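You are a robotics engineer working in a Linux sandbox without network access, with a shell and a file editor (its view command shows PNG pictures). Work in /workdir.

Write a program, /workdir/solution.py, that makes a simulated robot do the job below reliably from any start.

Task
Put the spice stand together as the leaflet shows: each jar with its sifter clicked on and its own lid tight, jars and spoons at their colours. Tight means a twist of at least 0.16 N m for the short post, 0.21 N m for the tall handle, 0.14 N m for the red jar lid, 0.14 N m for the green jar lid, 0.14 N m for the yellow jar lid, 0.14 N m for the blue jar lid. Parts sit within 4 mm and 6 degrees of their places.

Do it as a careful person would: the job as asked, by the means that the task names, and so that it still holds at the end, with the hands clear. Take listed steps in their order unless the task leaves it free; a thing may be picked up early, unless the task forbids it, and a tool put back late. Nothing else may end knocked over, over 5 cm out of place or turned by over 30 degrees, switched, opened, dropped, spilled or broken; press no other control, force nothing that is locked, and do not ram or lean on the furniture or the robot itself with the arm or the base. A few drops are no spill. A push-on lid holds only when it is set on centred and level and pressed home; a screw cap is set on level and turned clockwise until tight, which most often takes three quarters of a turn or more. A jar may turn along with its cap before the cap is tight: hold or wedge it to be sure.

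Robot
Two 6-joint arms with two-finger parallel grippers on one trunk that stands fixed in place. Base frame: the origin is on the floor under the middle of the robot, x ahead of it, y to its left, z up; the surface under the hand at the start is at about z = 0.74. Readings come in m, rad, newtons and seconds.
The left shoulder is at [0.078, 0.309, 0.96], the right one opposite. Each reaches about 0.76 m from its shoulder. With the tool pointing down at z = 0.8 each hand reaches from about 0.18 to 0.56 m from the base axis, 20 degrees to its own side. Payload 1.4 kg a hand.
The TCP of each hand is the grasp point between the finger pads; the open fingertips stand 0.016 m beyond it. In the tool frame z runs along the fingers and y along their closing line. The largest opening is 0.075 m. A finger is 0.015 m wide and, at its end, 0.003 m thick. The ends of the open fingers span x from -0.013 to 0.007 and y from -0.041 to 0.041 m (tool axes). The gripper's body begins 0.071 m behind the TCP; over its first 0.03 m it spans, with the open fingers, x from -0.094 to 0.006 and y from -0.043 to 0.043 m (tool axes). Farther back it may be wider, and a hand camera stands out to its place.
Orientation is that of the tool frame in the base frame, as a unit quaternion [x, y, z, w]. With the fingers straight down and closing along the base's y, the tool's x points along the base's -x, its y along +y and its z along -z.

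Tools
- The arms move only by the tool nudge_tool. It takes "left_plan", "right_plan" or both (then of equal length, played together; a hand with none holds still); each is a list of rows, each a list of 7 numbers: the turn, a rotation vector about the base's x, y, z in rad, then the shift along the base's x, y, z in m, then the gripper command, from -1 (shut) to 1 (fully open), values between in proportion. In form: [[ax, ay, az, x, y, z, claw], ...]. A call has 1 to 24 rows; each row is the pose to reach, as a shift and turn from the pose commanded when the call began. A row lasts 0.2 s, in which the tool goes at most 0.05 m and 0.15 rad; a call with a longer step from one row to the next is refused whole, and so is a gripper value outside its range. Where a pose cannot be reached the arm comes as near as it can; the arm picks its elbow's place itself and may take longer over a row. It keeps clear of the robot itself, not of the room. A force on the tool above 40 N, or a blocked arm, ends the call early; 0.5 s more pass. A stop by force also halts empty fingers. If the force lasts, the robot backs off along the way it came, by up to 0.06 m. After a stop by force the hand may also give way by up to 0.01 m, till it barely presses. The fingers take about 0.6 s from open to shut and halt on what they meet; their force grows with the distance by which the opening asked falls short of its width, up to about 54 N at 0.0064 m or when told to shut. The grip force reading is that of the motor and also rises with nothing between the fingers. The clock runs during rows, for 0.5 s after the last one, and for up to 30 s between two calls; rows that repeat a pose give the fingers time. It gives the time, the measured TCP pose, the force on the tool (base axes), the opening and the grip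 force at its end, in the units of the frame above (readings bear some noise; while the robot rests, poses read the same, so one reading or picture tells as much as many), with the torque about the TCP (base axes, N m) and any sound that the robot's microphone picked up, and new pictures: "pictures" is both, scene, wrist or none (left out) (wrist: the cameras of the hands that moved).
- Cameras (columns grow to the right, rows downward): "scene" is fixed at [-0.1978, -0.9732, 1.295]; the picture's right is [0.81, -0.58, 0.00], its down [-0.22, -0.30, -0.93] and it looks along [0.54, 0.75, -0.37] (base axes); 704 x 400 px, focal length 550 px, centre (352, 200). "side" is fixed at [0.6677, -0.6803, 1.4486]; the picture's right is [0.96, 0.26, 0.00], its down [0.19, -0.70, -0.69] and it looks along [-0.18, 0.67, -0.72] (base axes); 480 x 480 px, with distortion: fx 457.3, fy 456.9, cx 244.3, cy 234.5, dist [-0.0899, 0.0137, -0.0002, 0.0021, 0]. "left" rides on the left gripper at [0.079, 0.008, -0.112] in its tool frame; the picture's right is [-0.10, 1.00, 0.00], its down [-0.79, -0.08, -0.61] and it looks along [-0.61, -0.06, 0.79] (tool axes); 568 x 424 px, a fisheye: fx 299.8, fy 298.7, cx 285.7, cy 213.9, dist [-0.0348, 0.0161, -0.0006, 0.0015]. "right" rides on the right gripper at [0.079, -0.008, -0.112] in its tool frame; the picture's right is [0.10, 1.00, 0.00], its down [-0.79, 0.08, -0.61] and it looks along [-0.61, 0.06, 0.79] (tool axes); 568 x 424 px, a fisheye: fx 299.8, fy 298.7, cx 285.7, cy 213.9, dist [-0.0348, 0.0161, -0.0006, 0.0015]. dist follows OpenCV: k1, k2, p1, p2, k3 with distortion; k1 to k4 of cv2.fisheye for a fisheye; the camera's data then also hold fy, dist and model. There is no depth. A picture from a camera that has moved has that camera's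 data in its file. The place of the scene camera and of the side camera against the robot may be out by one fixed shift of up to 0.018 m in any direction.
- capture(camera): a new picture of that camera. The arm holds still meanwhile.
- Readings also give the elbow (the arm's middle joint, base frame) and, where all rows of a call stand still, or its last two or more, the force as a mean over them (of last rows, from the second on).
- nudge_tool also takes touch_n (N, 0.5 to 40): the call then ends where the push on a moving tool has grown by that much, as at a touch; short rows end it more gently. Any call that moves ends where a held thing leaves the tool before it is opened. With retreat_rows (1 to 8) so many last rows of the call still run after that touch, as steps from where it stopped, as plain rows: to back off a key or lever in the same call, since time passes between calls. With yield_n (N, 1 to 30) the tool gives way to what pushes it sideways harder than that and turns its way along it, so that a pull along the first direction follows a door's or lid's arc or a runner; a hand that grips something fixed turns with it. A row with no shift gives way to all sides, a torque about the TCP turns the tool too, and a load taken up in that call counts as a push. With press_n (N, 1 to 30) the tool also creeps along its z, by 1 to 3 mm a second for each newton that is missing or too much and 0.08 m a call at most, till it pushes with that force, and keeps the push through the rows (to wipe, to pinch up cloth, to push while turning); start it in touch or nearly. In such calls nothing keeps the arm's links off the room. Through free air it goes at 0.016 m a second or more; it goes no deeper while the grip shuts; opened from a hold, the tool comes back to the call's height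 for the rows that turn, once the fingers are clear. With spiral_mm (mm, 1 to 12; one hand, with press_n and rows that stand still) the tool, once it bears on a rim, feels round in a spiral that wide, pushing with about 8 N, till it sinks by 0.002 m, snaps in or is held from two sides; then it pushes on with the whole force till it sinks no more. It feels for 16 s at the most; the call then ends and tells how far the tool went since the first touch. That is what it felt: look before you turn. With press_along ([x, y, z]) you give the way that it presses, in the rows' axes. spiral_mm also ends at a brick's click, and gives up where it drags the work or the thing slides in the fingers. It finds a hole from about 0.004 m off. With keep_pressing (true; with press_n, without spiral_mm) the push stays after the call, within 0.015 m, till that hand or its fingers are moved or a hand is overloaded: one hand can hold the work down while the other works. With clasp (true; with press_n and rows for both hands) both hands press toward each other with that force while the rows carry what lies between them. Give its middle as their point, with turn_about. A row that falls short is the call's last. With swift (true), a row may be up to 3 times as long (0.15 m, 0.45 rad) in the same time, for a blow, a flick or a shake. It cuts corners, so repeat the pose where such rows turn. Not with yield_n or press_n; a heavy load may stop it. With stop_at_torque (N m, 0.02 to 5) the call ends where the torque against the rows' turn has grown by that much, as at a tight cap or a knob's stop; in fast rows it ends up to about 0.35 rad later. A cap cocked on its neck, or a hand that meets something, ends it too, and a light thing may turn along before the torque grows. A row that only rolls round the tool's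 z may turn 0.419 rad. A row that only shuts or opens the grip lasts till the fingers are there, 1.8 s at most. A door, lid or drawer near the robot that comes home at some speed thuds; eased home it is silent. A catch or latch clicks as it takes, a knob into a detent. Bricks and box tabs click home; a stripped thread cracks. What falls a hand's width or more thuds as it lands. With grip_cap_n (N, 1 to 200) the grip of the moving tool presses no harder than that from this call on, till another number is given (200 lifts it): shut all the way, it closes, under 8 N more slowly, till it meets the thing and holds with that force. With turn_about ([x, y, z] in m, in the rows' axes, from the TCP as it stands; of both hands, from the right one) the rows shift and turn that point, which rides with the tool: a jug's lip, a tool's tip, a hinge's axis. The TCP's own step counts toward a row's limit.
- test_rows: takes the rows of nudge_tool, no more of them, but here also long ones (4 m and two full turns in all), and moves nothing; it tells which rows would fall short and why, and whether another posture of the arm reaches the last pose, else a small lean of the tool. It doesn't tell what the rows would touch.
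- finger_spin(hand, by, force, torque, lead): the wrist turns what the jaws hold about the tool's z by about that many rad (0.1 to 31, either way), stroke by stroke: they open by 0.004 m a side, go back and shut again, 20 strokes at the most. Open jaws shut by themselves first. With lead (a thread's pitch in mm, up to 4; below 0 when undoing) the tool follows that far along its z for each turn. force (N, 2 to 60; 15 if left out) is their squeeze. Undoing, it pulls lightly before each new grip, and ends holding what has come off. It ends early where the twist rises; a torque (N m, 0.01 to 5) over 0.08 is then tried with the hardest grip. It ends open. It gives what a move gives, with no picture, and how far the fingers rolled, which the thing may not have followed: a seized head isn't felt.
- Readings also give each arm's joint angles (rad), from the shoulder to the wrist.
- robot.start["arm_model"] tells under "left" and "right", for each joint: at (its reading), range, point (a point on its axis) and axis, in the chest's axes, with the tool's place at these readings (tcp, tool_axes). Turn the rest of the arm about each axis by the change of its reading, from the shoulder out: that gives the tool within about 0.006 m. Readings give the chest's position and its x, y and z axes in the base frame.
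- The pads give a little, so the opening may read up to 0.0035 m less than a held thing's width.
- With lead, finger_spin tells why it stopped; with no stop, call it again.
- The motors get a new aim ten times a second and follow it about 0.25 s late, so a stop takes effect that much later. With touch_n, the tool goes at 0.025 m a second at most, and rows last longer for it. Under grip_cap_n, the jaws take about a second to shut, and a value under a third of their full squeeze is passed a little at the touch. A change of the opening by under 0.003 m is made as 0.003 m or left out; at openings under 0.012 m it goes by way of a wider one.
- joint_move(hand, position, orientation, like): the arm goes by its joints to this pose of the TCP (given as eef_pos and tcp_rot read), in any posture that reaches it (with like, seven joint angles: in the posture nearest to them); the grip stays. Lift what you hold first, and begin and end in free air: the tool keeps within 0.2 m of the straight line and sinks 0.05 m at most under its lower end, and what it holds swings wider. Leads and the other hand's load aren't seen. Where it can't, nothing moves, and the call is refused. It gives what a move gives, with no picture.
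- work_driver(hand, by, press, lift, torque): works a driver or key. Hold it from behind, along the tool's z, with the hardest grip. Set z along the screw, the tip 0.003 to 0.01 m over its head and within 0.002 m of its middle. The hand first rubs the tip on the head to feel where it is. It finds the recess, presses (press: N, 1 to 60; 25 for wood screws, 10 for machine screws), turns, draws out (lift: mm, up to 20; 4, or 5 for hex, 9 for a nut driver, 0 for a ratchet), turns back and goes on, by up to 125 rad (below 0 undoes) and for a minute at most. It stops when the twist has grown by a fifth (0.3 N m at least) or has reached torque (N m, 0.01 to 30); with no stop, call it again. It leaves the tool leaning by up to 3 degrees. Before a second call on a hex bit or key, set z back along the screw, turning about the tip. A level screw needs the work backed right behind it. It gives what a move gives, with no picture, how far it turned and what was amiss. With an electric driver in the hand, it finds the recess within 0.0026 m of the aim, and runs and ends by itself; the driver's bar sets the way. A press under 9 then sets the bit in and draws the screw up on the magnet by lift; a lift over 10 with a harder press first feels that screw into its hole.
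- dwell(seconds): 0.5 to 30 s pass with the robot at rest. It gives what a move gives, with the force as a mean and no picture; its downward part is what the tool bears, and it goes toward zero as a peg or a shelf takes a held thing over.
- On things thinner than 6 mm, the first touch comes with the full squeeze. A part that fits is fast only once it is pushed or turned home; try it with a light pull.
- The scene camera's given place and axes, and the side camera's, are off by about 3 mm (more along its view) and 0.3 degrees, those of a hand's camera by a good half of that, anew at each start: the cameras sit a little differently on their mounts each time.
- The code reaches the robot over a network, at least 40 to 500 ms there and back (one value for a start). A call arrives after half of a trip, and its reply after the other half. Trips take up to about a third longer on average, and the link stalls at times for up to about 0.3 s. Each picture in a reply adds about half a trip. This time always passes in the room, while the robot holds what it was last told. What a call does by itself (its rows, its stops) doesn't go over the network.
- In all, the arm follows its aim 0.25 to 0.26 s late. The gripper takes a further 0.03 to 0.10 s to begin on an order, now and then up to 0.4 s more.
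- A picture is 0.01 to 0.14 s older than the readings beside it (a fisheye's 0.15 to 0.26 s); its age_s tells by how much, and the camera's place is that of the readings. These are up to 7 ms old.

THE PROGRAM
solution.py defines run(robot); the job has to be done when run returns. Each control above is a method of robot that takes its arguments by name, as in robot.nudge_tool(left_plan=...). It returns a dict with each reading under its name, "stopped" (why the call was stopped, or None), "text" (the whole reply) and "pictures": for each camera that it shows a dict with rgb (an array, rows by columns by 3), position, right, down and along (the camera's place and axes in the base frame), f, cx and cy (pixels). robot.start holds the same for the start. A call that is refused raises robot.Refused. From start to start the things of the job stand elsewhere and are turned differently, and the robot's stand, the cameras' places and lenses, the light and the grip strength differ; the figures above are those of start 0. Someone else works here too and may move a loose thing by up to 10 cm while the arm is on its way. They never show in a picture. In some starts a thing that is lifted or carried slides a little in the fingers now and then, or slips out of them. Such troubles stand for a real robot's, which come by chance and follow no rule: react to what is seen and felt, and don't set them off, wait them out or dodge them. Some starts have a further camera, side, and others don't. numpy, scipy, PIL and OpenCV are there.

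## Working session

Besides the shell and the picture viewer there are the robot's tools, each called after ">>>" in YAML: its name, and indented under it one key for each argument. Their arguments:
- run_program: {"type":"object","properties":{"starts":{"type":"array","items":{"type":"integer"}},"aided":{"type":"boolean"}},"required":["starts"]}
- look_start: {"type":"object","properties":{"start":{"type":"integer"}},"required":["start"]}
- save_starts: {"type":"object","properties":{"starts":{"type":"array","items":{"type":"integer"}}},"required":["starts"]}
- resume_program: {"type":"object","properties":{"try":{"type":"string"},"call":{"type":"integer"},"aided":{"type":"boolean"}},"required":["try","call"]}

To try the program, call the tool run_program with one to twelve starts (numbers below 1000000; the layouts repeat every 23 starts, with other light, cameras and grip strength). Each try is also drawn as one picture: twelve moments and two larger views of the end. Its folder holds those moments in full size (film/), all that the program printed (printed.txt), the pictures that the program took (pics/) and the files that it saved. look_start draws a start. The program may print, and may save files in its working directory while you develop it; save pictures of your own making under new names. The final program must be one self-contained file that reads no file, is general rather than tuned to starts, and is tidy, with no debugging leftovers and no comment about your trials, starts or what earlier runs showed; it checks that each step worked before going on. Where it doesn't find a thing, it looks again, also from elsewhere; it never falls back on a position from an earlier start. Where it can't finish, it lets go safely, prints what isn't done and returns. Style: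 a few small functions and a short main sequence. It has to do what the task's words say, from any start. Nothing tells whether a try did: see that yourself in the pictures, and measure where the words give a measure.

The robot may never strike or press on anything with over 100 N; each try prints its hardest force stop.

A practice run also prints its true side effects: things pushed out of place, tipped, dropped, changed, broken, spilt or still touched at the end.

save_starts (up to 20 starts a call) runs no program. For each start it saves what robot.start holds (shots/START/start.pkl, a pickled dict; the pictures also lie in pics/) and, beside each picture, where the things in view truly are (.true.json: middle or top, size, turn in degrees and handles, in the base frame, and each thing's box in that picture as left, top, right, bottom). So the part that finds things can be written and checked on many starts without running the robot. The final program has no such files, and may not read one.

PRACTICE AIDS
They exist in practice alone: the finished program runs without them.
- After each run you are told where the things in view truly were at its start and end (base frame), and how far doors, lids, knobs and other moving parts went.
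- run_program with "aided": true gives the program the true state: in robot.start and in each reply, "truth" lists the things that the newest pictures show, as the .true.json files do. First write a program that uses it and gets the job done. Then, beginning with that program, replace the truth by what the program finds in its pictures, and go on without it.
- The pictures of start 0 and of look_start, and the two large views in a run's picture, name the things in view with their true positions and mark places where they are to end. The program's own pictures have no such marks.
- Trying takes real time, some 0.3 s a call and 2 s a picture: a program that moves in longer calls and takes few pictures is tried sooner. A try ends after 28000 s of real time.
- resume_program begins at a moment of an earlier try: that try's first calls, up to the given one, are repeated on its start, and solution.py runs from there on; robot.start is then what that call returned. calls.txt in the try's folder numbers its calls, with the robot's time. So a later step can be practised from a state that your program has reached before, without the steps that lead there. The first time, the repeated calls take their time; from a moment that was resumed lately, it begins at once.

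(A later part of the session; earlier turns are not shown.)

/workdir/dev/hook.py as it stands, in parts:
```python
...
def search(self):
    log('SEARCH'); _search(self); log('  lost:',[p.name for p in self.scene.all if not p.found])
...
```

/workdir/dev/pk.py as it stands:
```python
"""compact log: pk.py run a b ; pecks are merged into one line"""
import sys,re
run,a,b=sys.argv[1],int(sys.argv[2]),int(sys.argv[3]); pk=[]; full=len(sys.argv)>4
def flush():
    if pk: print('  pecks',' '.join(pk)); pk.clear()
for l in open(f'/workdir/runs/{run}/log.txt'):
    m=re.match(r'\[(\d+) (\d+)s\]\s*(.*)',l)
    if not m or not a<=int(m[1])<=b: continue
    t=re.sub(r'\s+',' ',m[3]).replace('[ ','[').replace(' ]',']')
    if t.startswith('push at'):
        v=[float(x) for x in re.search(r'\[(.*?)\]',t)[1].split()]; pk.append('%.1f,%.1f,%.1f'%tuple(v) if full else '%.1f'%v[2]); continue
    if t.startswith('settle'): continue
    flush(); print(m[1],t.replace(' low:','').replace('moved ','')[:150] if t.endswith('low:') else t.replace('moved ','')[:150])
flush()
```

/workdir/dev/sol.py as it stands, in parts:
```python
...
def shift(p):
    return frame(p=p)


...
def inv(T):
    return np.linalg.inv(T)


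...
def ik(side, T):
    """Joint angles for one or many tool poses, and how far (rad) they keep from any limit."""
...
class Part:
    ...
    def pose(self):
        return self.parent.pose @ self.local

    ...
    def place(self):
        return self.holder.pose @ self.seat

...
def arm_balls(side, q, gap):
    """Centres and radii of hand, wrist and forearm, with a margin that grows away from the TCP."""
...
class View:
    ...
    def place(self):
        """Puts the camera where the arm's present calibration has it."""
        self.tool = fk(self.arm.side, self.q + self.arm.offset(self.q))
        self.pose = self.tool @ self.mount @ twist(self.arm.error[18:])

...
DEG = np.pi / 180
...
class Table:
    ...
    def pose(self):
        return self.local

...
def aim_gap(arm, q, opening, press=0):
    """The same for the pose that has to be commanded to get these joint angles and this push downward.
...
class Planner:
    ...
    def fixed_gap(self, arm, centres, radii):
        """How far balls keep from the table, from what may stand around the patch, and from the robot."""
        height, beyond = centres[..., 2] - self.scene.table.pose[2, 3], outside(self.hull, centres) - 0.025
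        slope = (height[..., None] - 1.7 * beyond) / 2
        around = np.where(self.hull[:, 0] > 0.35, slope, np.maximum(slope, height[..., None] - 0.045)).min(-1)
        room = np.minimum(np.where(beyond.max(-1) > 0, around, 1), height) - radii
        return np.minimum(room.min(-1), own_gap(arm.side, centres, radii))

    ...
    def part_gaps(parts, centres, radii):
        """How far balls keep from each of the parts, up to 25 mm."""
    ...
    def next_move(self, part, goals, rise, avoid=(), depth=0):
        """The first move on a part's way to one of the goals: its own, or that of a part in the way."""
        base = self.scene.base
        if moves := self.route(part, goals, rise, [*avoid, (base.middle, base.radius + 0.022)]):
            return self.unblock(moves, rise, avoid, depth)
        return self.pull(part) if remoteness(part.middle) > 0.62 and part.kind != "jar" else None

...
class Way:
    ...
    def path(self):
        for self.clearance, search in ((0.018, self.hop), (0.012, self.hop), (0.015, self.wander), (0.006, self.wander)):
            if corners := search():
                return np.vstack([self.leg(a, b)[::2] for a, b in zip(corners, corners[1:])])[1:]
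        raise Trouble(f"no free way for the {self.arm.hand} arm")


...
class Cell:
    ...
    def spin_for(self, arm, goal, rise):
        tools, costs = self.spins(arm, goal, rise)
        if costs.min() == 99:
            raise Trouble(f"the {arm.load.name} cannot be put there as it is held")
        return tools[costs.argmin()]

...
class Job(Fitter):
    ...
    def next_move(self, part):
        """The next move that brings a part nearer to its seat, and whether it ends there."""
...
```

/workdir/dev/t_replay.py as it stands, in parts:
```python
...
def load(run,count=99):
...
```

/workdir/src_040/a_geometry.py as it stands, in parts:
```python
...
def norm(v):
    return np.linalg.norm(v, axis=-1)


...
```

```bash
cd /workdir && python3 dev/pk.py 040_start44 1426 1475 f | cut -c1-420; python3 - <<'E'
import cv2,numpy as np,glob
fs=[f for f in sorted(glob.glob('/workdir/runs/040_start44/v/*.jpg')) if 1436<=int(f[-8:-4])<=1452][:4]; print(fs)
ims=[cv2.resize(cv2.imread(f)[100:520,280:580],None,fx=1.5,fy=1.5,interpolation=cv2.INTER_CUBIC) for f in fs]
cv2.imwrite('/workdir/pics/sheet.jpg',np.hstack(ims))
E
```

```text
1426 look blue spoon 0.97 [1.1 1.1 -0.] 0.1deg
1426 MOVE r blue spoon h58 t-69 p26 i15 -> up [0.42, -0.11]
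1429 look blue spoon 0.93 [-0.3 0.1 -0.1] 0.0deg
1431 look blue spoon 0.91 [0. 0.1 -0.] 0.1deg
1433 look blue spoon 0.90 [-0.1 0.1 -0.] 0.0deg
1437 look blue spoon 0.93 [-0. 0. -0.] 0.0deg
1439 grip 9.7 F 28
1441 look blue spoon 0.89 [-0.1 0.3 -0.5] 0.1deg
1444 look blue spoon 0.77 [2.5 4.4 1.] 3.6deg low: handle 0.49
1446 look blue spoon 0.76 [0.5 -0.2 -0.3] 0.2deg
1448 look blue spoon 0.91 [-0.2 -0.8 0.3] 1.0deg
  pecks -0.0,-0.5,60.7 1.8,-2.7,60.0 0.7,-2.4,60.2 0.5,-1.5,60.0 1.1,-0.3,60.1 -0.9,-0.3,60.1 1.6,0.1,60.5 -1.0,1.3,60.0 -0.0,0.1,60.3 2.1,-0.9,60.6 -2.0,-0.4,60.0 0.7,-1.8,60.6 0.1,1.4,60.2 -1.6,-1.0,60.6 2.1,-0.8,60.3 -1.6,2.1,60.1 0.1,-1.5,60.5
1467 look blue spoon 0.80 [-0.3 -0.7 0.4] 0.8deg low: handle 0.48
1470 look blue spoon 0.83 [-0.4 -1.1 0.3] 0.5deg low: handle 0.46
  pecks 0.2,-0.2,60.9 -0.3,-1.0,60.2 0.5,-2.2,60.9 0.8,0.8,60.4
['/workdir/runs/040_start44/v/1437.jpg', '/workdir/runs/040_start44/v/1441.jpg', '/workdir/runs/040_start44/v/1444.jpg', '/workdir/runs/040_start44/v/1446.jpg']
```

View /workdir/pics/sheet.jpg

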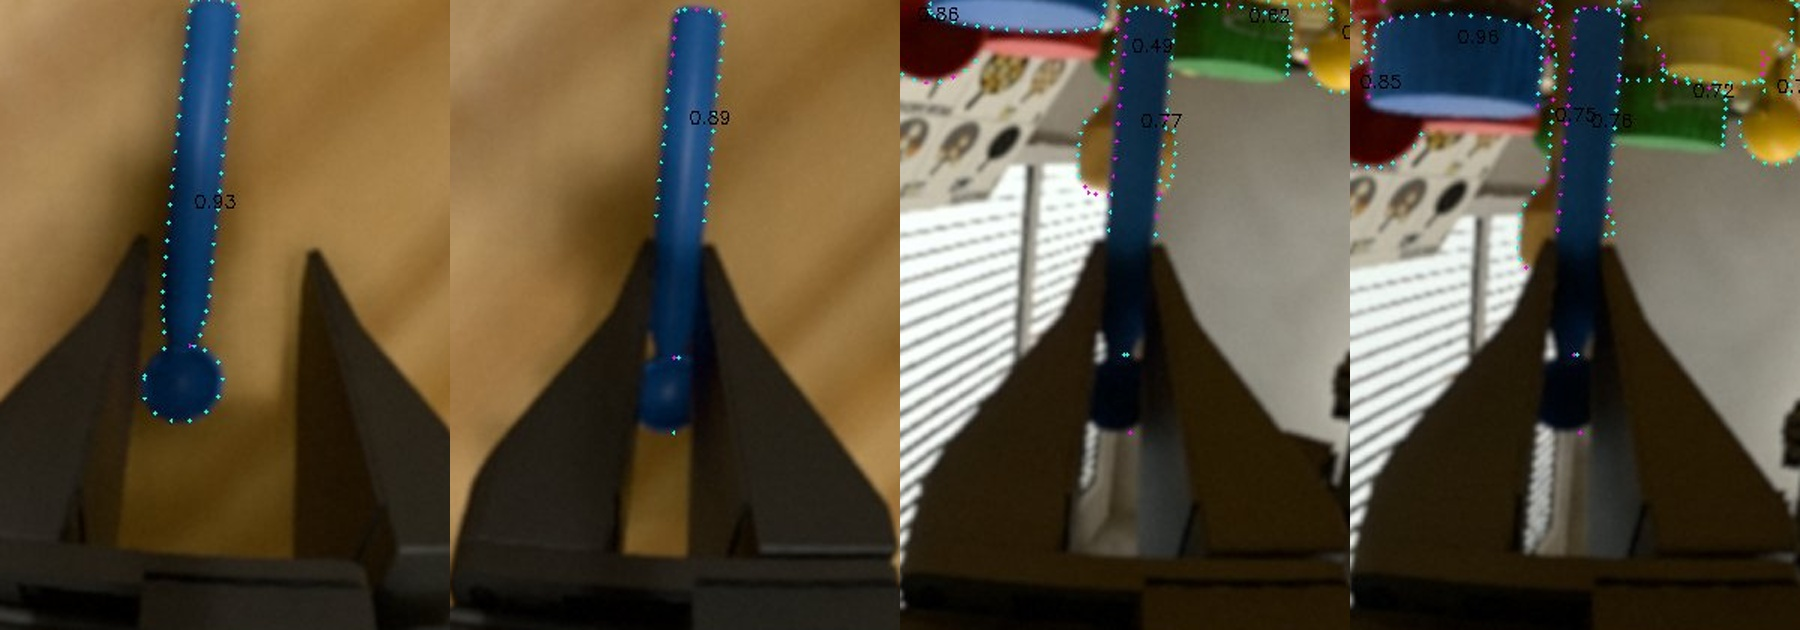

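```bash
cd /workdir && python3 dev/pk.py 040_start34 1924 2150 | cut -c1-330; python3 - <<'E'
import cv2,numpy as np,glob
fs=[f for f in sorted(glob.glob('/workdir/runs/040_start34/v/*.jpg')) if 1950<=int(f[-8:-4])<=2150]; fs=fs[2::max(1,len(fs)//5)][:6]; print(fs)
ims=[cv2.imread(f)[0:520,280:580] for f in fs]
cv2.imwrite('/workdir/pics/sheet.jpg',np.hstack(ims))
E
```

```text
1924 look blue spoon 0.65 [-0.4 -0.1 0.2] 0.2deg
1924 CONFIRM blue spoon [0.9 -1.1 -0.4] tilt 1.1 
1924 DONE blue spoon
1924 MOUNT green spoon real 4932 cpu 186 pics 694 moves 3963 MB 269
1924 CARRY l green spoon h58 t-90 p3 i0 -> lying [0.28, 0.03]
1926 look green spoon 0.95 [-0. -0. -0.] 0.0deg
1928 look green spoon 0.80 [-0. -0. -0.] 0.0deg
1930 look green spoon 0.87 [-0. 0. -0.] 0.0deg
1932 grip 9.9 F 27
1934 look green spoon 0.88 [0.3 -0.2 1.] 0.6deg
1936 look green spoon 0.97 [0. 0.2 -0.] 0.4deg
1938 look green spoon 0.97 [-0. 0.3 0.5] 0.4deg
  pecks -10.3
1944 look green spoon 0.91 [-0.2 0.5 0.] 0.1deg
1944 MOVE r green spoon h58 t-76 p11 i1 -> up [0.49, 0.04]
1947 look green spoon 0.94 [-0.1 0.3 -0.] 0.0deg
1949 look green spoon 0.98 [-0. 0.1 0.] 0.0deg
1951 look green spoon 0.92 [-0. 0.1 -0.] 0.0deg
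1953 grip 9.9 F 28
1955 look green spoon 0.91 [0.8 -0.3 -7.9] 15.9deg
1958 look green spoon 0.83 [-0.3 2.8 -0.5] 1.1deg
1960 look green spoon 0.77 [0.7 0.1 0.2] 0.8deg
1962 look green spoon 0.68 [-0.3 -0. 0.2] 0.6deg
  pecks 60.0 59.0 58.9 58.8 60.2 59.6 59.9 60.2 59.3 59.6 59.0 59.7 59.7 59.1 59.8 59.7 58.7
1982 look green spoon 0.70 [0.4 0.9 0.7] 0.4deg
1985 look green spoon 0.78 [0.4 -0.7 -0.7] 0.4deg
  pecks 59.6 58.6 59.1 59.3 58.1 57.3 58.4 59.0 58.1 58.6 57.9 52.0 43.9 42.7 43.5 42.0 42.2 41.7 40.9 41.2
2007 look green spoon 0.58 [0.2 0.1 1.4] 0.3deg
2010 look green spoon 0.53 [0.9 -2.2 1.7] 7.9deg
  pecks 58.0 50.6 43.3 40.2 35.2 34.6 37.5 36.7 38.8 38.4 37.7 40.8 37.5 34.2 33.0 37.1 36.8 31.0 31.2 38.0 36.3 36.7 35.0 33.9 37.5 32.8 33.3
2041 look green spoon 0.59 [-0.1 1.4 -0.6] 1.3deg low: green lid 0.35 green jar 0.49
2044 look green spoon 0.66 [-2.6 0.8 1.] 3.3deg
  pecks 56.8 46.4 38.0 33.7 32.4 31.9 33.7 34.3 34.9 33.7 34.2 36.1 34.0 33.1 33.0 32.6 31.3 31.2 37.4 32.7 30.9 30.5 31.4 34.8 31.6 30.9
2072 look green spoon -1.00 [0.6 0.5 0.9] 0.2deg
2075 look green spoon 0.38 [1.7 -2.1 -0.6] 1.1deg
  pecks 56.1 43.1 39.0 37.1 37.1 39.3 37.9 37.7 39.7 37.7 37.4 38.0 42.1 39.6 36.8 34.2 31.5 30.4 34.1 34.9 33.6 42.4 42.3 38.4 35.1 32.4 32.5 38.1 34.3 33.5
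2109 look green spoon -1.00 [0.2 0.3 1.2] 0.1deg
2112 look green spoon 0.64 [1.7 -5.9 -0.1] 5.5deg
  pecks 62.1 60.3 55.9 48.3 43.1 41.8 41.2 38.8 38.8 40.1 39.0 40.2 41.1 39.2 38.7 39.4 43.1 40.9 38.4 35.9 34.6 33.8 36.4 36.6 39.5 39.9 38.9
2143 look green spoon -1.00 [0.5 0.4 0.8] 0.2deg
2144 TROUBLE the green spoon does not enter its seat
2148 TROUBLE the green spoon cannot be put there as it is held
2150 TROUBLE the green spoon cannot be put there as it is held
['/workdir/runs/040_start34/v/1958.jpg', '/workdir/runs/040_start34/v/1982.jpg', '/workdir/runs/040_start34/v/2010.jpg', '/workdir/runs/040_start34/v/2072.jpg', '/workdir/runs/040_start34/v/2112.jpg']
```

View /workdir/pics/sheet.jpg

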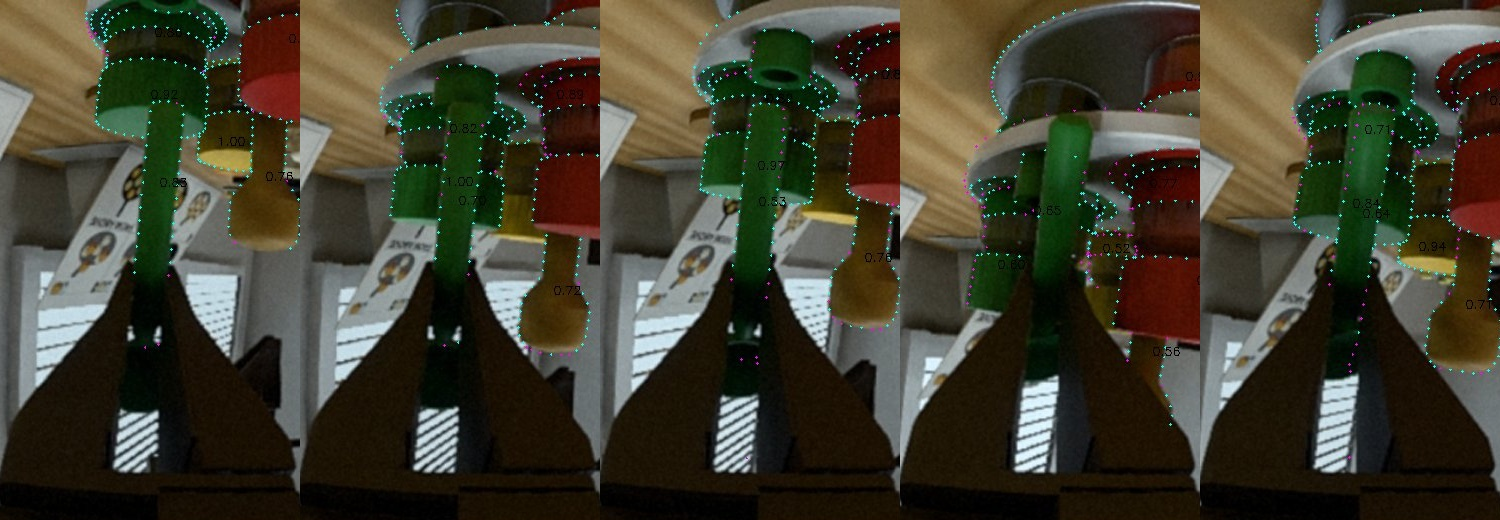

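```bash
cd /workdir && python3 - <<'E'
import re,glob
out=[]
for f in sorted(glob.glob('runs/040*/log.txt')):
    L=[l for l in open(f) if 'settle' not in l]
    for i,l in enumerate(L):
        if 'CONFIRM' in l:
            s=[]; j=i-1
            while ' look ' in L[j] or 'wander' in L[j]:
                if ' look ' in L[j]: s.append(float(re.search(r' (-?\d\.\d\d) moved',L[j])[1]))
                j-=1
            s=s[::-1]
            if s[-1]<.56 or len(s)>2 or 'BAD' in l: print(f[14:16],l.split()[0],' '.join(l.split()[3:5]),s,'BAD'*('BAD' in l))
E
grep -h "TROUBLE" runs/040_start{24,30,35,36,37,38,41,43,44}/log.txt | sed 's/.*TROUBLE//' | sort | uniq -c | sort -rn
```

```text
24 [614 green jar [0.67, -1.0, 0.68] 
24 [754 yellow jar [0.62, -1.0, 0.79] 
24 [902 sifter [ [-1.0, -1.0, 0.93] 
30 [477 handle [-3.7 [0.74, 0.67, 0.86, 0.87] BAD
30 [501 handle [-0.7 [0.83, 0.92, 0.87] 
30 [582 red jar [0.63, 0.39, 0.8] 
30 [614 green jar [0.67, 0.5] 
35 [685 red jar [0.62, 0.54] 
35 [850 sifter [-0.2 [-1.0, -1.0, 0.87] 
36 [598 yellow jar [0.7, 0.52] 
36 [800 sifter [ [-1.0, -1.0, 0.87] 
36 [915 sifter [-0. [-1.0, -1.0, 0.87] 
37 [767 yellow jar [0.81, -1.0, 0.8] 
37 [971 sifter [-0.7 [-1.0, -1.0, 0.72] 
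41 [1315 blue spoon [0.5, 0.39, 0.57] 
43 [1735 red spoon [0.82, 0.85, 0.67] 
44 [628 blue jar [0.67, 0.55] 
44 [1369 red spoon [0.65, 0.5] 
     35  no hand can bring the sifter to its place
      4  something has been moved
      2  the right hand does not get where it should
      2  the blue spoon does not enter its seat
      1  the yellow spoon cannot be put there as it is held
      1  the post is not where it was
      1  the post cannot be put there as it is held
      1  the left hand does not get where it should
      1  the handle does not go down tight
      1  the handle cannot be put there as it is held
      1  the fingers missed the sifter
      1  the fingers missed the post
```

```bash
cd /workdir && for k in 24 30 36 37 38 43 44; do grep "TROUBLE" runs/040_start$k/log.txt | grep -v "no hand can bring the sifter\|does not enter\|has been moved" | while read l; do n=$(echo $l | sed 's/^\[//; s/ .*//'); echo "== $k"; python3 dev/pk.py 040_start$k $((n-16)) $n | cut -c1-135 | tail -9; done; done
```

```text
== 24
649 look blue jar 0.85 [-0. -0. 0.] 0.0deg
651 grip 45.2 F 30
653 look blue jar 0.82 [-0.8 0.1 -0.5] 0.3deg
655 look blue jar 0.86 [-1.4 0.9 -0.1] 0.6deg low: red jar 0.44
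657 look blue jar 0.85 [-0.8 -0.3 -0.6] 0.5deg
659 look blue jar 0.85 [0.6 -1.9 0.] 0.3deg
665 TROUBLE the right hand does not get where it should
== 30
461 push [-0. -0. -3.] off [4.6 7.2 -0.7] rot [1.7 -0.6 2.1] F [-4.2, 5.9, 3.1] Mz 0.29 axis 0.30
466 look handle 0.74 [4.9 3.2 -3.] 1.7deg low: plate 0.08
468 look handle 0.67 [1.6 5.3 3.7] 0.6deg low: plate 0.09
472 look handle 0.86 [1.8 -0.3 -0.1] 1.0deg low: plate 0.20
477 look handle 0.87 [0.1 1.8 0.6] 0.2deg low: plate 0.15
477 CONFIRM handle [-3.7 -4.8 1.3] tilt 1.3 BAD
477 TROUBLE the handle does not go down tight
== 36
1640 look green spoon 0.76 [-0. -0.2 0.5] 0.6deg low: red spoon 0.41
1640 CONFIRM green spoon [3.1 0.1 1.5] tilt 3.5 
1640 DONE green spoon
1640 MOUNT blue spoon real 4358 cpu 146 pics 549 moves 3559 MB 282
1640 MOVE l blue spoon h58 t-76 p14 i1 -> up [0.4, 0.01]
1643 look blue spoon 0.95 [-0.1 0. -0.] 0.0deg
1645 look blue spoon 0.96 [0. -0. -0.] 0.0deg
1647 look blue spoon 0.97 [-0. 0. 0.] 0.0deg
1653 TROUBLE the left hand does not get where it should
== 37
  pecks -1.7
139 look post 0.84 [-5.5 1.2 -0.1] 2.3deg
139 MOVE l post h30 t-65 p25 i0 -> up [0.43, -0.06]
143 look post 0.85 [-0.1 1.5 -0.1] 0.0deg
145 look post 0.83 [-0.2 0.3 -0.1] 0.0deg
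147 look post 0.73 [-0.1 0.2 0.1] 0.1deg
149 grip 25.7 F 38
151 look post 0.73 [0.9 0.3 1.4] 4.8deg
151 TROUBLE the post cannot be put there as it is held
== 37
343 MOUNT handle real 789 cpu 77 pics 124 moves 481 MB 293
343 MOVE r handle h84 t77 p36 i35 -> up [0.43, -0.06]
347 look handle 0.78 [-0. -0. -0.] 0.0deg
349 look handle 0.76 [-0. -0. -0.] 0.0deg
351 look handle 0.80 [0. 0. -0.] 0.0deg
354 look handle 0.80 [0. -0. 0.] 0.0deg low: sifter 0.43
356 grip 28.5 F 34
358 look handle 0.75 [-0.5 0.7 0.4] 0.6deg
358 TROUBLE the handle cannot be put there as it is held
== 38
54 look post 0.73 [0.1 -0.1 0.] 0.3deg low: handle 0.49
54 look post 0.77 [-0.6 0.2 0.7] 0.1deg
54 SURVEY [] real 208 cpu 26 pics 34 moves 72 MB 216
54 CARRY l sifter h5 t10 p10 i0 -> up [0.35, -0.09]
57 look sifter 1.00 [0.3 -0.4 -0.3] 0.0deg
59 look sifter 0.88 [0.3 -0.4 -0.5] 0.0deg
61 look sifter 0.00 [0.1 -0.1 -0.5] 0.0deg
68 grip 0.0 F 2
68 TROUBLE the fingers missed the sifter
== 38
1396 look green lid 0.89 [0.7 0.1 0.] 0.1deg
1396 CONFIRM green lid [-0.2 0.9 1.7] tilt 2.1 
1396 DONE green lid
1396 MOUNT red spoon real 3380 cpu 139 pics 422 moves 2714 MB 277
1396 MOVE r red spoon h58 t55 p40 i30 -> up [0.38, -0.01]
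1397 wander 4 0.1s
1400 look red spoon 0.83 [-0.1 -0. -0.2] 0.0deg
1402 look red spoon 0.75 [-0.1 -0. -0.1] 0.0deg
1408 TROUBLE the right hand does not get where it should
== 43
  pecks -152.4
119 look handle 0.90 [2.4 -0.4 0.1] 0.6deg
119 CARRY r post h13 t-138 p56 i35 -> lying [0.55, 0.02]
122 look post 0.66 [0. -0. -0.] 0.0deg
124 look post 0.92 [0. 0.1 0.] 0.0deg
126 look post 0.95 [-0.1 -0.1 -0.] 0.0deg
129 look post 0.18 [-0. -0.1 -0.1] 0.0deg low: handle 0.26
131 grip 0.0 F 1
131 TROUBLE the fingers missed the post
== 43
234 look post -1.00 [-0. -0. 0.] 0.0deg low: plate 0.48
236 look post -1.00 [0. -0. 0.] 0.0deg low: plate 0.22
238 look post -1.00 [-0. -0. 0.] 0.0deg low: plate 0.22
241 look post 0.24 [-0. 0. -0.1] 0.0deg low: plate 0.11
244 look post 0.28 [-0.1 0.1 -0.1] 0.0deg low: plate 0.09
248 look post 0.30 [-0. 0. -0.] 0.0deg low: plate 0.17
248 TROUBLE the post is not where it was
== 44
1269 lost: []
1269 MOUNT yellow spoon real 3007 cpu 126 pics 417 moves 2364 MB 282
1269 MOVE l yellow spoon h58 t-76 p12 i1 -> up [0.38, -0.02]
1272 look yellow spoon 0.97 [0.7 -0.2 -0.] 0.4deg
1274 look yellow spoon 0.95 [0. 0. 0.] 0.1deg
1276 look yellow spoon 0.97 [0. -0. 0.] 0.0deg
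1280 grip 10.1 F 28
1282 look yellow spoon 0.94 [0.2 0.2 3.5] 3.4deg
1282 TROUBLE the yellow spoon cannot be put there as it is held
```

```bash
cd /workdir && python3 - <<'E'
import cv2,numpy as np,glob
def near(k,n,after=False):
    fs=sorted(glob.glob(f'/workdir/runs/040_start{k}/v/*.jpg')); return [f for f in fs if int(f[-8:-4])>n][0] if after else [f for f in fs if int(f[-8:-4])<=n][-1]
fs=[near(24,665),near(36,1653),near(38,1408),near(38,59),near(38,61),near(43,129),near(43,238),near(43,248),near(30,477)]
ims=[cv2.resize(cv2.imread(f),None,fx=.66,fy=.66,interpolation=cv2.INTER_AREA) for f in fs]
cv2.imwrite('/workdir/pics/sheet.jpg',np.vstack([np.hstack(ims[k:k+3]) for k in (0,3,6)]))
E
python3 dev/pk.py 040_start24 640 700 | grep -v look | cut -c1-150;  python3 dev/pk.py 040_start30 440 502 | cut -c1-150; python3 dev/pk.py 040_start43 200 300 | cut -c1-130
```

```text
643 CONFIRM red jar [-0.6 -0.1 0.3] tilt 1.0 
643 DONE red jar
643 MOUNT blue jar real 1406 cpu 87 pics 206 moves 1027 MB 251
643 MOVE r blue jar h64 t-45 p44 i0 -> up [0.41, -0.1]
651 grip 45.2 F 30
665 TROUBLE the right hand does not get where it should
  pecks -16.7
678 MOUNT blue jar real 1468 cpu 90 pics 223 moves 1070 MB 251
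678 MOVE r blue jar h64 t-45 p45 i0 -> up [0.41, -0.1]
689 grip 45.2 F 31
691 wander 4 0.3s
441 grip 28.8 F 52
442 push [-0. -0. -3.] off [-0.8 0.2 0.5] rot [-0.2 0.3 0.4] F [4.2, -5.4, 5.0] Mz 0.04 axis 0.05
443 push [-0. -0. -3.] off [-1.1 0.1 0.] rot [0.2 -0.2 -0.2] F [-6.1, 2.7, 3.3] Mz 0.03 axis 0.04
447 look handle 0.70 [0. -0. 0.] 0.1deg
449 grip 28.2 F 52
450 push [-0. -0. -3.] off [-0.8 0.3 0.] rot [-0.2 0.2 0.3] F [3.8, -6.7, 3.9] Mz 0.11 axis 0.12
451 push [-0. -0. -3.] off [-1.1 0. -0.7] rot [0.2 -0.1 -0.1] F [-6.8, 2.5, 2.0] Mz 0.04 axis 0.05
455 look handle 0.76 [-0. -0.1 -0.1] 0.1deg
457 grip 28.8 F 52
458 push [-0. -0. -3.] off [-0.7 0.4 0.3] rot [0.1 0.2 0.5] F [2.6, -5.4, 3.8] Mz 0.04 axis 0.05
459 push [-0. -0. -3.] off [4.7 7.3 -0.8] rot [1.6 -0.7 1.8] F [-5.9, 3.9, 1.8] Mz 0.32 axis 0.33
460 push [-0. -0. -3.] off [4.5 7.2 -0.7] rot [1.6 -0.6 2.1] F [-5.1, 5.5, 2.0] Mz 0.37 axis 0.38
461 push [-0. -0. -3.] off [4.6 7.2 -0.7] rot [1.7 -0.6 2.1] F [-4.2, 5.9, 3.1] Mz 0.29 axis 0.30
466 look handle 0.74 [4.9 3.2 -3.] 1.7deg low: plate 0.08
468 look handle 0.67 [1.6 5.3 3.7] 0.6deg low: plate 0.09
472 look handle 0.86 [1.8 -0.3 -0.1] 1.0deg low: plate 0.20
477 look handle 0.87 [0.1 1.8 0.6] 0.2deg low: plate 0.15
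477 CONFIRM handle [-3.7 -4.8 1.3] tilt 1.3 BAD
477 TROUBLE the handle does not go down tight
479 MOUNT handle real 1096 cpu 87 pics 155 moves 755 MB 264
479 STROKE handle left span 135 tilt 28 cost 5.0
482 look handle 0.86 [-0.1 0.3 -0.6] 0.8deg low: plate 0.11
484 look handle 0.81 [-0. 0. -0.1] 0.2deg low: plate 0.13
488 grip 28.2 F 52
489 push [-0. -0. -3.] off [-0.4 -0.2 -1.1] rot [-0.6 -0.2 1.3] F [4.3, -5.2, 4.1] Mz 0.33 axis 0.34
490 push [-0. -0. -3.] off [-0.2 -0.1 -1.2] rot [-0.6 -0.1 1.9] F [3.6, -3.9, 3.4] Mz 0.34 axis 0.35
495 look handle 0.83 [0. 0.1 -0.3] 0.1deg low: plate 0.13
498 look handle 0.92 [-0.1 0. -0.1] 0.0deg low: plate 0.17
501 look handle 0.87 [0.2 0.4 0.4] 0.5deg low: plate 0.21
501 CONFIRM handle [-0.7 -3.6 0.5] tilt 0.3 
501 DONE handle
501 MOUNT red jar real 1132 cpu 90 pics 162 moves 781 MB 264
501 MOVE l red jar h64 t12 p12 i1 -> up [0.37, 0.04]
231 lost: []
231 CARRY l post h21 t-138 p51 i20 -> lying [0.57, 0.04]
234 look post -1.00 [-0. -0. 0.] 0.0deg low: plate 0.48
236 look post -1.00 [0. -0. 0.] 0.0deg low: plate 0.22
238 look post -1.00 [-0. -0. 0.] 0.0deg low: plate 0.22
241 look post 0.24 [-0. 0. -0.1] 0.0deg low: plate 0.11
244 look post 0.28 [-0.1 0.1 -0.1] 0.0deg low: plate 0.09
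248 look post 0.30 [-0. 0. -0.] 0.0deg low: plate 0.17
248 TROUBLE the post is not where it was
250 MOUNT post real 578 cpu 79 pics 116 moves 286 MB 251
250 SEARCH
286 find plate 0.48 [0.655, 0.177] up 16
286 find post 0.38 [0.762, 0.089] axis -9 16
297 look post 0.73 [-0.3 0.7 0.] 0.2deg
297 look post 0.66 [-0.2 0.2 0.1] 0.4deg low: yellow spoon 0.33
297 look post 0.67 [-0. 0.2 -0.1] 0.2deg
297 lost: []
297 CARRY l post PULL t-150 p62 i50 -> lying [0.68, 0.11]
298 grip 0.9 F 0
```

View /workdir/pics/sheet.jpg

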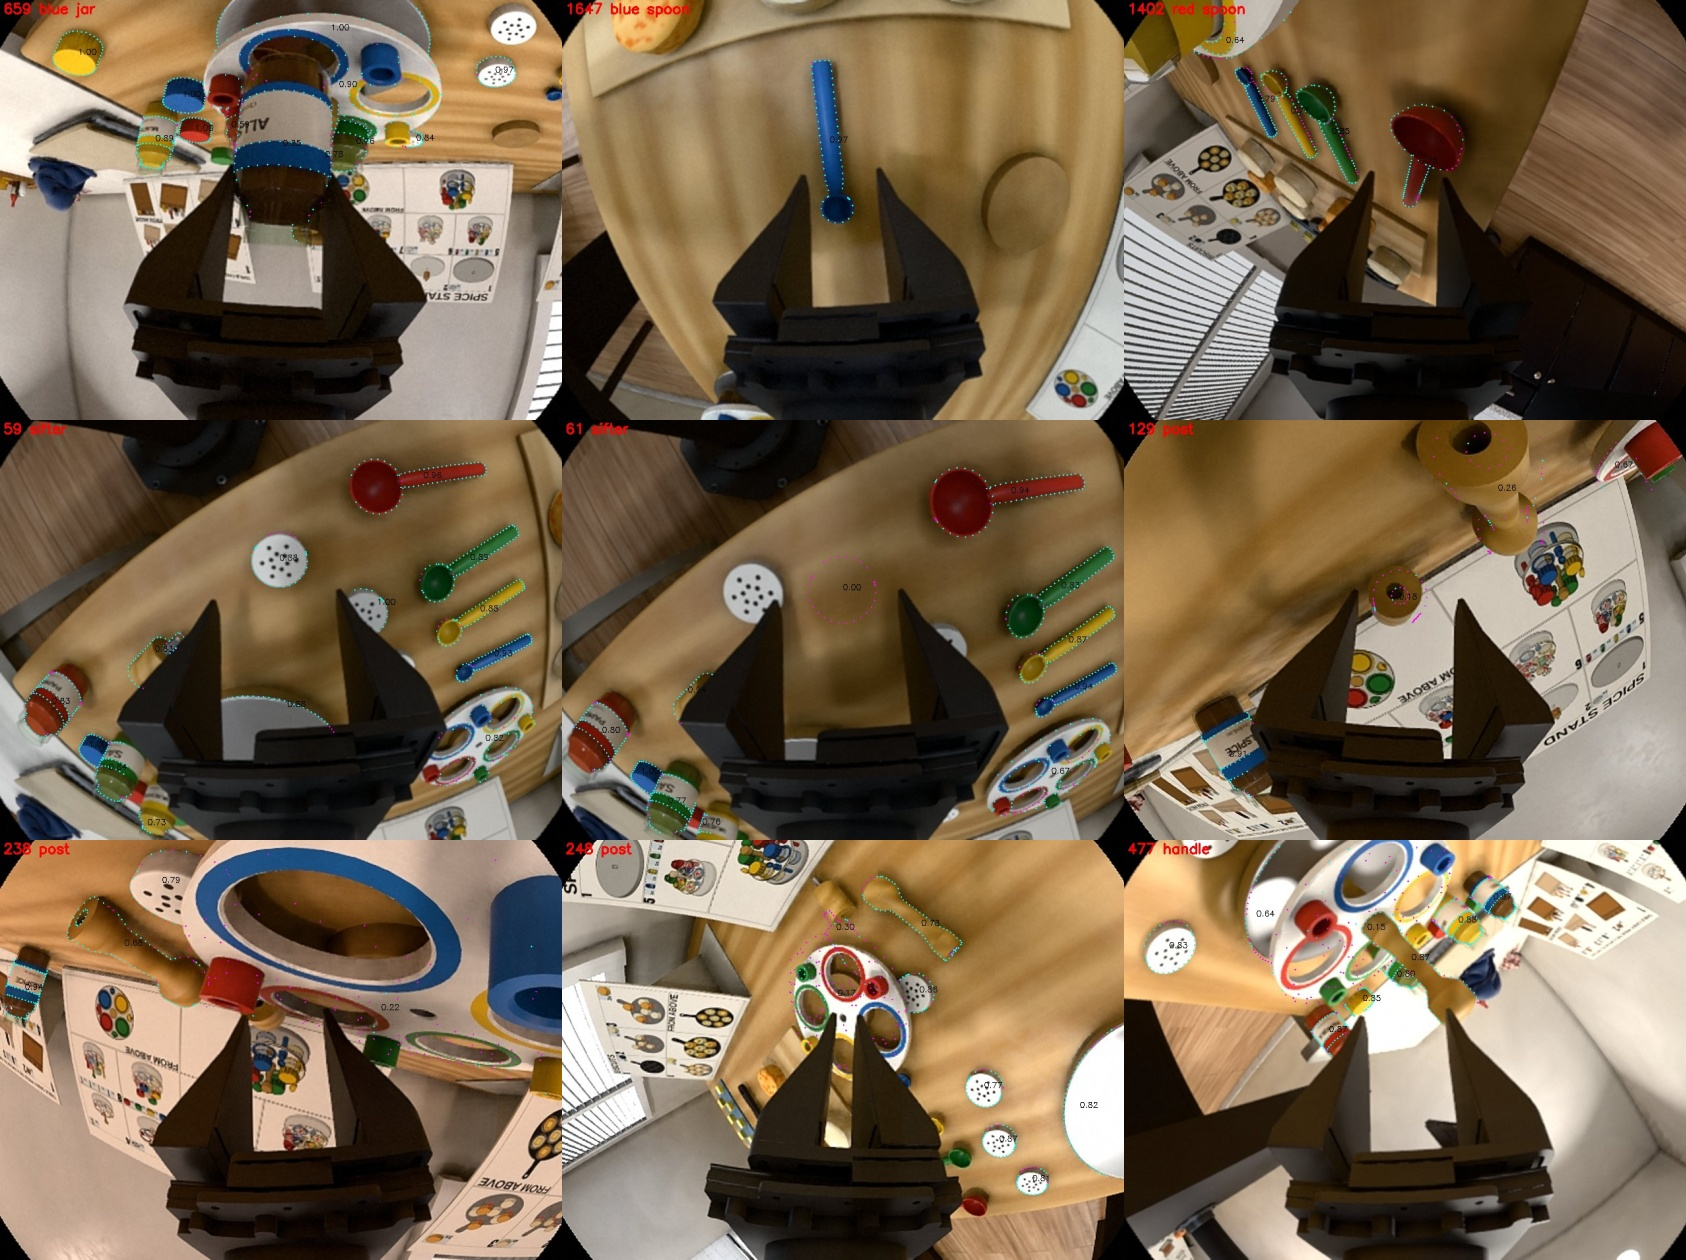

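```bash
cd /workdir && python3 dev/pk.py 040_start43 50 420 | grep -v " look [a-z ]*0\.[6-9].*deg$" | cut -c1-125 | head -70; cat > /tmp/a.py <<'E'
import sys,pickle; sys.path[:0]=['/workdir/dev','/workdir']
from sol import *
np.set_printoptions(precision=3,suppress=True,linewidth=200)
for ck,name in (('040_start36/ck_1640','blue spoon'),('040_start38/ck_1396','red spoon'),('040_start24/ck_0643','blue jar')):
    job=pickle.load(open(f'/workdir/runs/{ck}.pkl','rb'))[0]; P=job.planner; sc=job.scene; job.fresh=set()
    part=[p for p in sc.all if p.name==name][0]; m,last=job.next_move(part); arm=m.arm; T=part.pose@m.tool
    if 'jar' in name:
        arm.width=.046; arm.load=part; part.parent=arm; part.local=inv(m.tool); T=part.place@shift(.052*Z)@job.spin_for(arm,part.place,.063)
    q,s=ik(arm.side,T); c,r=arm_balls(arm.side,q,.035); o=[p for p in sc.known if p is not part]; g=P.part_gaps(o,c,r)
    print(ck,arm.hand,T[:3,3],q,'spare',s,'aimgap',aim_gap(arm,q,.035),'fixed',P.fixed_gap(arm,c,r),o[g.argmin()].name,g.min(),'table',sc.table.pose[2,3],'err',arm.error[:6]/DEG,'bias',arm.bias)
E
python3 /tmp/a.py
```

```text
56 look post 0.54 [-0.8 0.2 -0.1] 0.0deg
56 SURVEY [] real 206 cpu 25 pics 35 moves 75 MB 216
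56 CARRY r base h23 t-0 p0 i0 -> up [0.42, -0.06]
66 grip 7.1 F 52
67 push [-4. -3. 1.] off [2.7 6. -0.3] rot [0.9 -0.8 0.7] F [8.5, 5.7, -1.9] Mz 0.08 axis 0.08
71 MOUNT post real 236 cpu 29 pics 41 moves 95 MB 216
71 CARRY r yellow jar h64 t-45 p45 i0 -> up [0.47, -0.27]
83 grip 45.3 F 30
85 look yellow jar 0.89 [-0.5 -1.5 -1.3] 0.4deg low: plate 0.43
  pecks 21.7
95 CARRY l handle h46 t-131 p45 i10 -> lying [0.63, 0.03]
107 grip 14.3 F 39
  pecks -152.4
119 CARRY r post h13 t-138 p56 i35 -> lying [0.55, 0.02]
129 look post 0.18 [-0. -0.1 -0.1] 0.0deg low: handle 0.26
131 grip 0.0 F 1
131 TROUBLE the fingers missed the post
136 SEARCH
172 find post 0.43 [0.772, 0.098] axis -7 16
181 lost: []
181 MOUNT post real 470 cpu 67 pics 88 moves 220 MB 251
181 CARRY l post PULL t-151 p62 i62 -> lying [0.69, 0.12]
182 grip 0.0 F 10
190 push [-0. -0. -3.] off [2.3 0.4 0.6] rot [0.1 -0. 0.2] F [-4.8, 1.4, 5.5] Mz 0.00 axis -0.00
191 push [-1. 0. -3.] off [-4.2 -0.2 -9.9] rot [0.8 1.6 -0.5] F [7.0, -1.2, 0.4] Mz 0.08 axis 0.08
195 look post -1.00 [-0. -0. -0.1] 0.0deg low: plate 0.13
195 SEARCH
231 lost: []
231 CARRY l post h21 t-138 p51 i20 -> lying [0.57, 0.04]
234 look post -1.00 [-0. -0. 0.] 0.0deg low: plate 0.48
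236 look post -1.00 [0. -0. 0.] 0.0deg low: plate 0.22
238 look post -1.00 [-0. -0. 0.] 0.0deg low: plate 0.22
241 look post 0.24 [-0. 0. -0.1] 0.0deg low: plate 0.11
244 look post 0.28 [-0.1 0.1 -0.1] 0.0deg low: plate 0.09
248 look post 0.30 [-0. 0. -0.] 0.0deg low: plate 0.17
248 TROUBLE the post is not where it was
250 MOUNT post real 578 cpu 79 pics 116 moves 286 MB 251
250 SEARCH
286 find plate 0.48 [0.655, 0.177] up 16
286 find post 0.38 [0.762, 0.089] axis -9 16
297 look post 0.66 [-0.2 0.2 0.1] 0.4deg low: yellow spoon 0.33
297 lost: []
297 CARRY l post PULL t-150 p62 i50 -> lying [0.68, 0.11]
298 grip 0.9 F 0
306 push [-0. -0. -3.] off [-9.2 2. -18.6] rot [1. 3. 0.4] F [-4.8, 1.3, 4.8] Mz -0.02 axis -0.02
307 push [-1. 0. -3.] off [-0.5 -2.6 0.9] rot [-0.3 -0.1 -0.3] F [1.0, -0.8, 2.9] Mz 0.08 axis 0.08
311 look post 0.18 [-0. 0. -0.] 0.0deg low: plate 0.05 sifter 0.00
311 SEARCH
346 find plate 0.54 [0.617, 0.197] up 16
346 find sifter 0.47 [0.586, 0.111] up 16
346 find post 0.36 [0.769, 0.192] axis -10 16
354 lost: ['sifter']
354 CARRY l post h6 t-138 p49 i15 -> lying [0.56, -0.11]
365 grip 24.2 F 36
  pecks -1.0
378 MOVE r post h30 t44 p53 i30 -> up [0.43, -0.05]
391 look post 0.83 [-0.1 0. 0.2] 0.0deg low: blue spoon 0.04
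393 grip 25.4 F 36
395 look post 0.86 [-0.1 0.1 -1.2] 0.8deg low: blue spoon 0.00
  pecks 7.4 6.5
412 CONFIRM post [0.1 0.5 5.6] tilt 0.6 
412 STROKE post right span 210 tilt 0 cost 2.9
418 look post 1.00 [-0.1 0.1 0.1] 0.1deg
040_start36/ck_1640 left [0.528 0.205 0.755] [ 0.365  1.192  0.932  1.105  1.798 -1.239] spare 0.276835464921808 aimgap 0.21359836620832365 fixed 0.0003212127814774047 base 0.025 table 0.7376184281220342 err [ 1.634  0.558 -0.776  0.781  2.511 -0.187] bias [-0.005 -0.006  0.01   0.011  0.008  0.002]
040_start38/ck_1396 right [0.367 0.218 0.76 ] [ 1.152  1.161  1.063  0.272  1.879 -0.487] spare 0.32912628604767025 aimgap 0.02873488910625026 fixed -0.0032492402925871702 plate 0.010592635564014664 table 0.7391137573479681 err [-3.129  0.662 -0.467  3.051 -2.299 -4.988] bias [ 0.001 -0.002  0.001  0.017 -0.004  0.003]
040_start24/ck_0643 right [ 0.406 -0.1    0.876] [0.64  0.176 2.212 0.06  1.958 0.426] spare 0.7885443985149491 aimgap 0.06831366499147434 fixed 0.07147762862083734 base 0.025 table 0.7390155654477056 err [ 1.109 -0.728  0.643 -1.339  1.351 -1.558] bias [ 0.    -0.001 -0.002  0.003  0.001  0.   ]
```

```bash
cd /workdir && python3 - <<'E'
import re,glob,numpy as np
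for f in sorted(glob.glob('runs/040*/log.txt')):
    a=[]
    for l in open(f):
        m=re.search(r'settle (\d+) \[(.*?)\] bias \[(.*?)\]',l)
        if m: v=np.array(m[2].split(),float); a.append((int(m[1]),np.linalg.norm(v*[1,1,.4]),np.abs(np.array(m[3].split(),float)).max()))
    a=np.array(a); print(f[14:16],len(a),'tries',np.bincount(a[:,0].astype(int),minlength=7)[1:7],'final misses of 6-try',np.sort(a[a[:,0]>=6,1]).round(1),'maxbias',a[:,2].max())
E
grep -A3 -B3 "^\[1408 " runs/040_start38/log.txt | cut -c1-170;  grep -B6 "^\[665 " runs/040_start24/log.txt | cut -c1-170; grep "^\[16[45][0-9] " runs/040_start36/log.txt | cut -c1-170 | tail -12
```

```text
24 105 tries [51 26 13  8  3  4] final misses of 6-try [0.5 1.  1.6 4.1] maxbias 26.2
25 134 tries [68 27 16  9  7  7] final misses of 6-try [0.2 0.7 1.  1.4 1.4 2.  2.8] maxbias 29.0
27 41 tries [28  9  3  0  0  1] final misses of 6-try [0.6] maxbias 21.7
30 115 tries [67 25 12  4  5  2] final misses of 6-try [0.9 1.4] maxbias 23.3
34 130 tries [80 23 12  7  6  2] final misses of 6-try [2.1 2.6] maxbias 25.5
35 124 tries [62 34 17  4  3  4] final misses of 6-try [1.  1.8 1.8 1.9] maxbias 19.7
36 126 tries [73 22 17 10  4  0] final misses of 6-try [] maxbias 39.3
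37 118 tries [57 31 13  7  3  7] final misses of 6-try [1.  1.2 1.2 1.4 1.5 2.1 2.4] maxbias 40.0
38 118 tries [61 33 14  7  1  2] final misses of 6-try [0.8 2. ] maxbias 38.5
41 93 tries [45 18 10  9  5  6] final misses of 6-try [0.4 0.8 1.  1.2 1.5 2. ] maxbias 31.7
43 116 tries [67 21 15  6  2  5] final misses of 6-try [1.1 1.1 1.4 1.8 1.9] maxbias 40.0
44 117 tries [64 24 16  5  5  3] final misses of 6-try [1.4 1.5 2.4] maxbias 15.4
[1397 2598s]   wander 4 0.1s
[1400 2606s]   look red spoon 0.83 moved [-0.1 -0.  -0.2] 0.0deg low:
[1402 2608s]   look red spoon 0.75 moved [-0.1 -0.  -0.1] 0.0deg low:
[1408 2615s] TROUBLE the right hand does not get where it should
[1411 2618s] MOUNT red spoon real 3396 cpu 141 pics 425 moves 2727 MB 277
[1411 2618s] MOVE r red spoon h58 t55 p40 i30 -> up [0.38, -0.01]
[1413 2620s]   look red spoon 0.90 moved [-0.  0. -0.] 0.0deg low: yellow spoon 0.49
[650 1341s]   settle 1 [1.  0.6 0.5] bias [  0.2   3.5 -12.8   8.2   1.7  -0.2] spare 0.33
[651 1344s]   grip 45.2 F 30
[653 1347s]   look blue jar 0.82 moved [-0.8  0.1 -0.5] 0.3deg low:
[655 1354s]   look blue jar 0.86 moved [-1.4  0.9 -0.1] 0.6deg low: red jar 0.44
[657 1357s]   look blue jar 0.85 moved [-0.8 -0.3 -0.6] 0.5deg low:
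[659 1359s]   look blue jar 0.85 moved [ 0.6 -1.9  0. ] 0.3deg low:
[665 1367s] TROUBLE the right hand does not get where it should
[1640 3302s]   look green spoon 0.76 moved [-0.  -0.2  0.5] 0.6deg low: red spoon 0.41
[1640 3302s] CONFIRM green spoon [3.1 0.1 1.5] tilt 3.5 
[1640 3302s] DONE green spoon
[1640 3302s] MOUNT blue spoon real 4358 cpu 146 pics 549 moves 3559 MB 282
[1640 3302s] MOVE l blue spoon h58 t-76 p14 i1 -> up [0.4, 0.01]
[1643 3314s]   look blue spoon 0.95 moved [-0.1  0.  -0. ] 0.0deg low:
[1645 3317s]   look blue spoon 0.96 moved [ 0. -0. -0.] 0.0deg low:
[1647 3320s]   look blue spoon 0.97 moved [-0.  0.  0.] 0.0deg low:
[1653 3327s] TROUBLE the left hand does not get where it should
[1656 3330s] MOUNT blue spoon real 4379 cpu 146 pics 552 moves 3575 MB 282
[1656 3330s] MOVE l blue spoon h58 t-76 p14 i1 -> up [0.4, 0.01]
[1658 3333s]   look blue spoon 0.95 moved [-0.  0. -0.] 0.0deg low:
```

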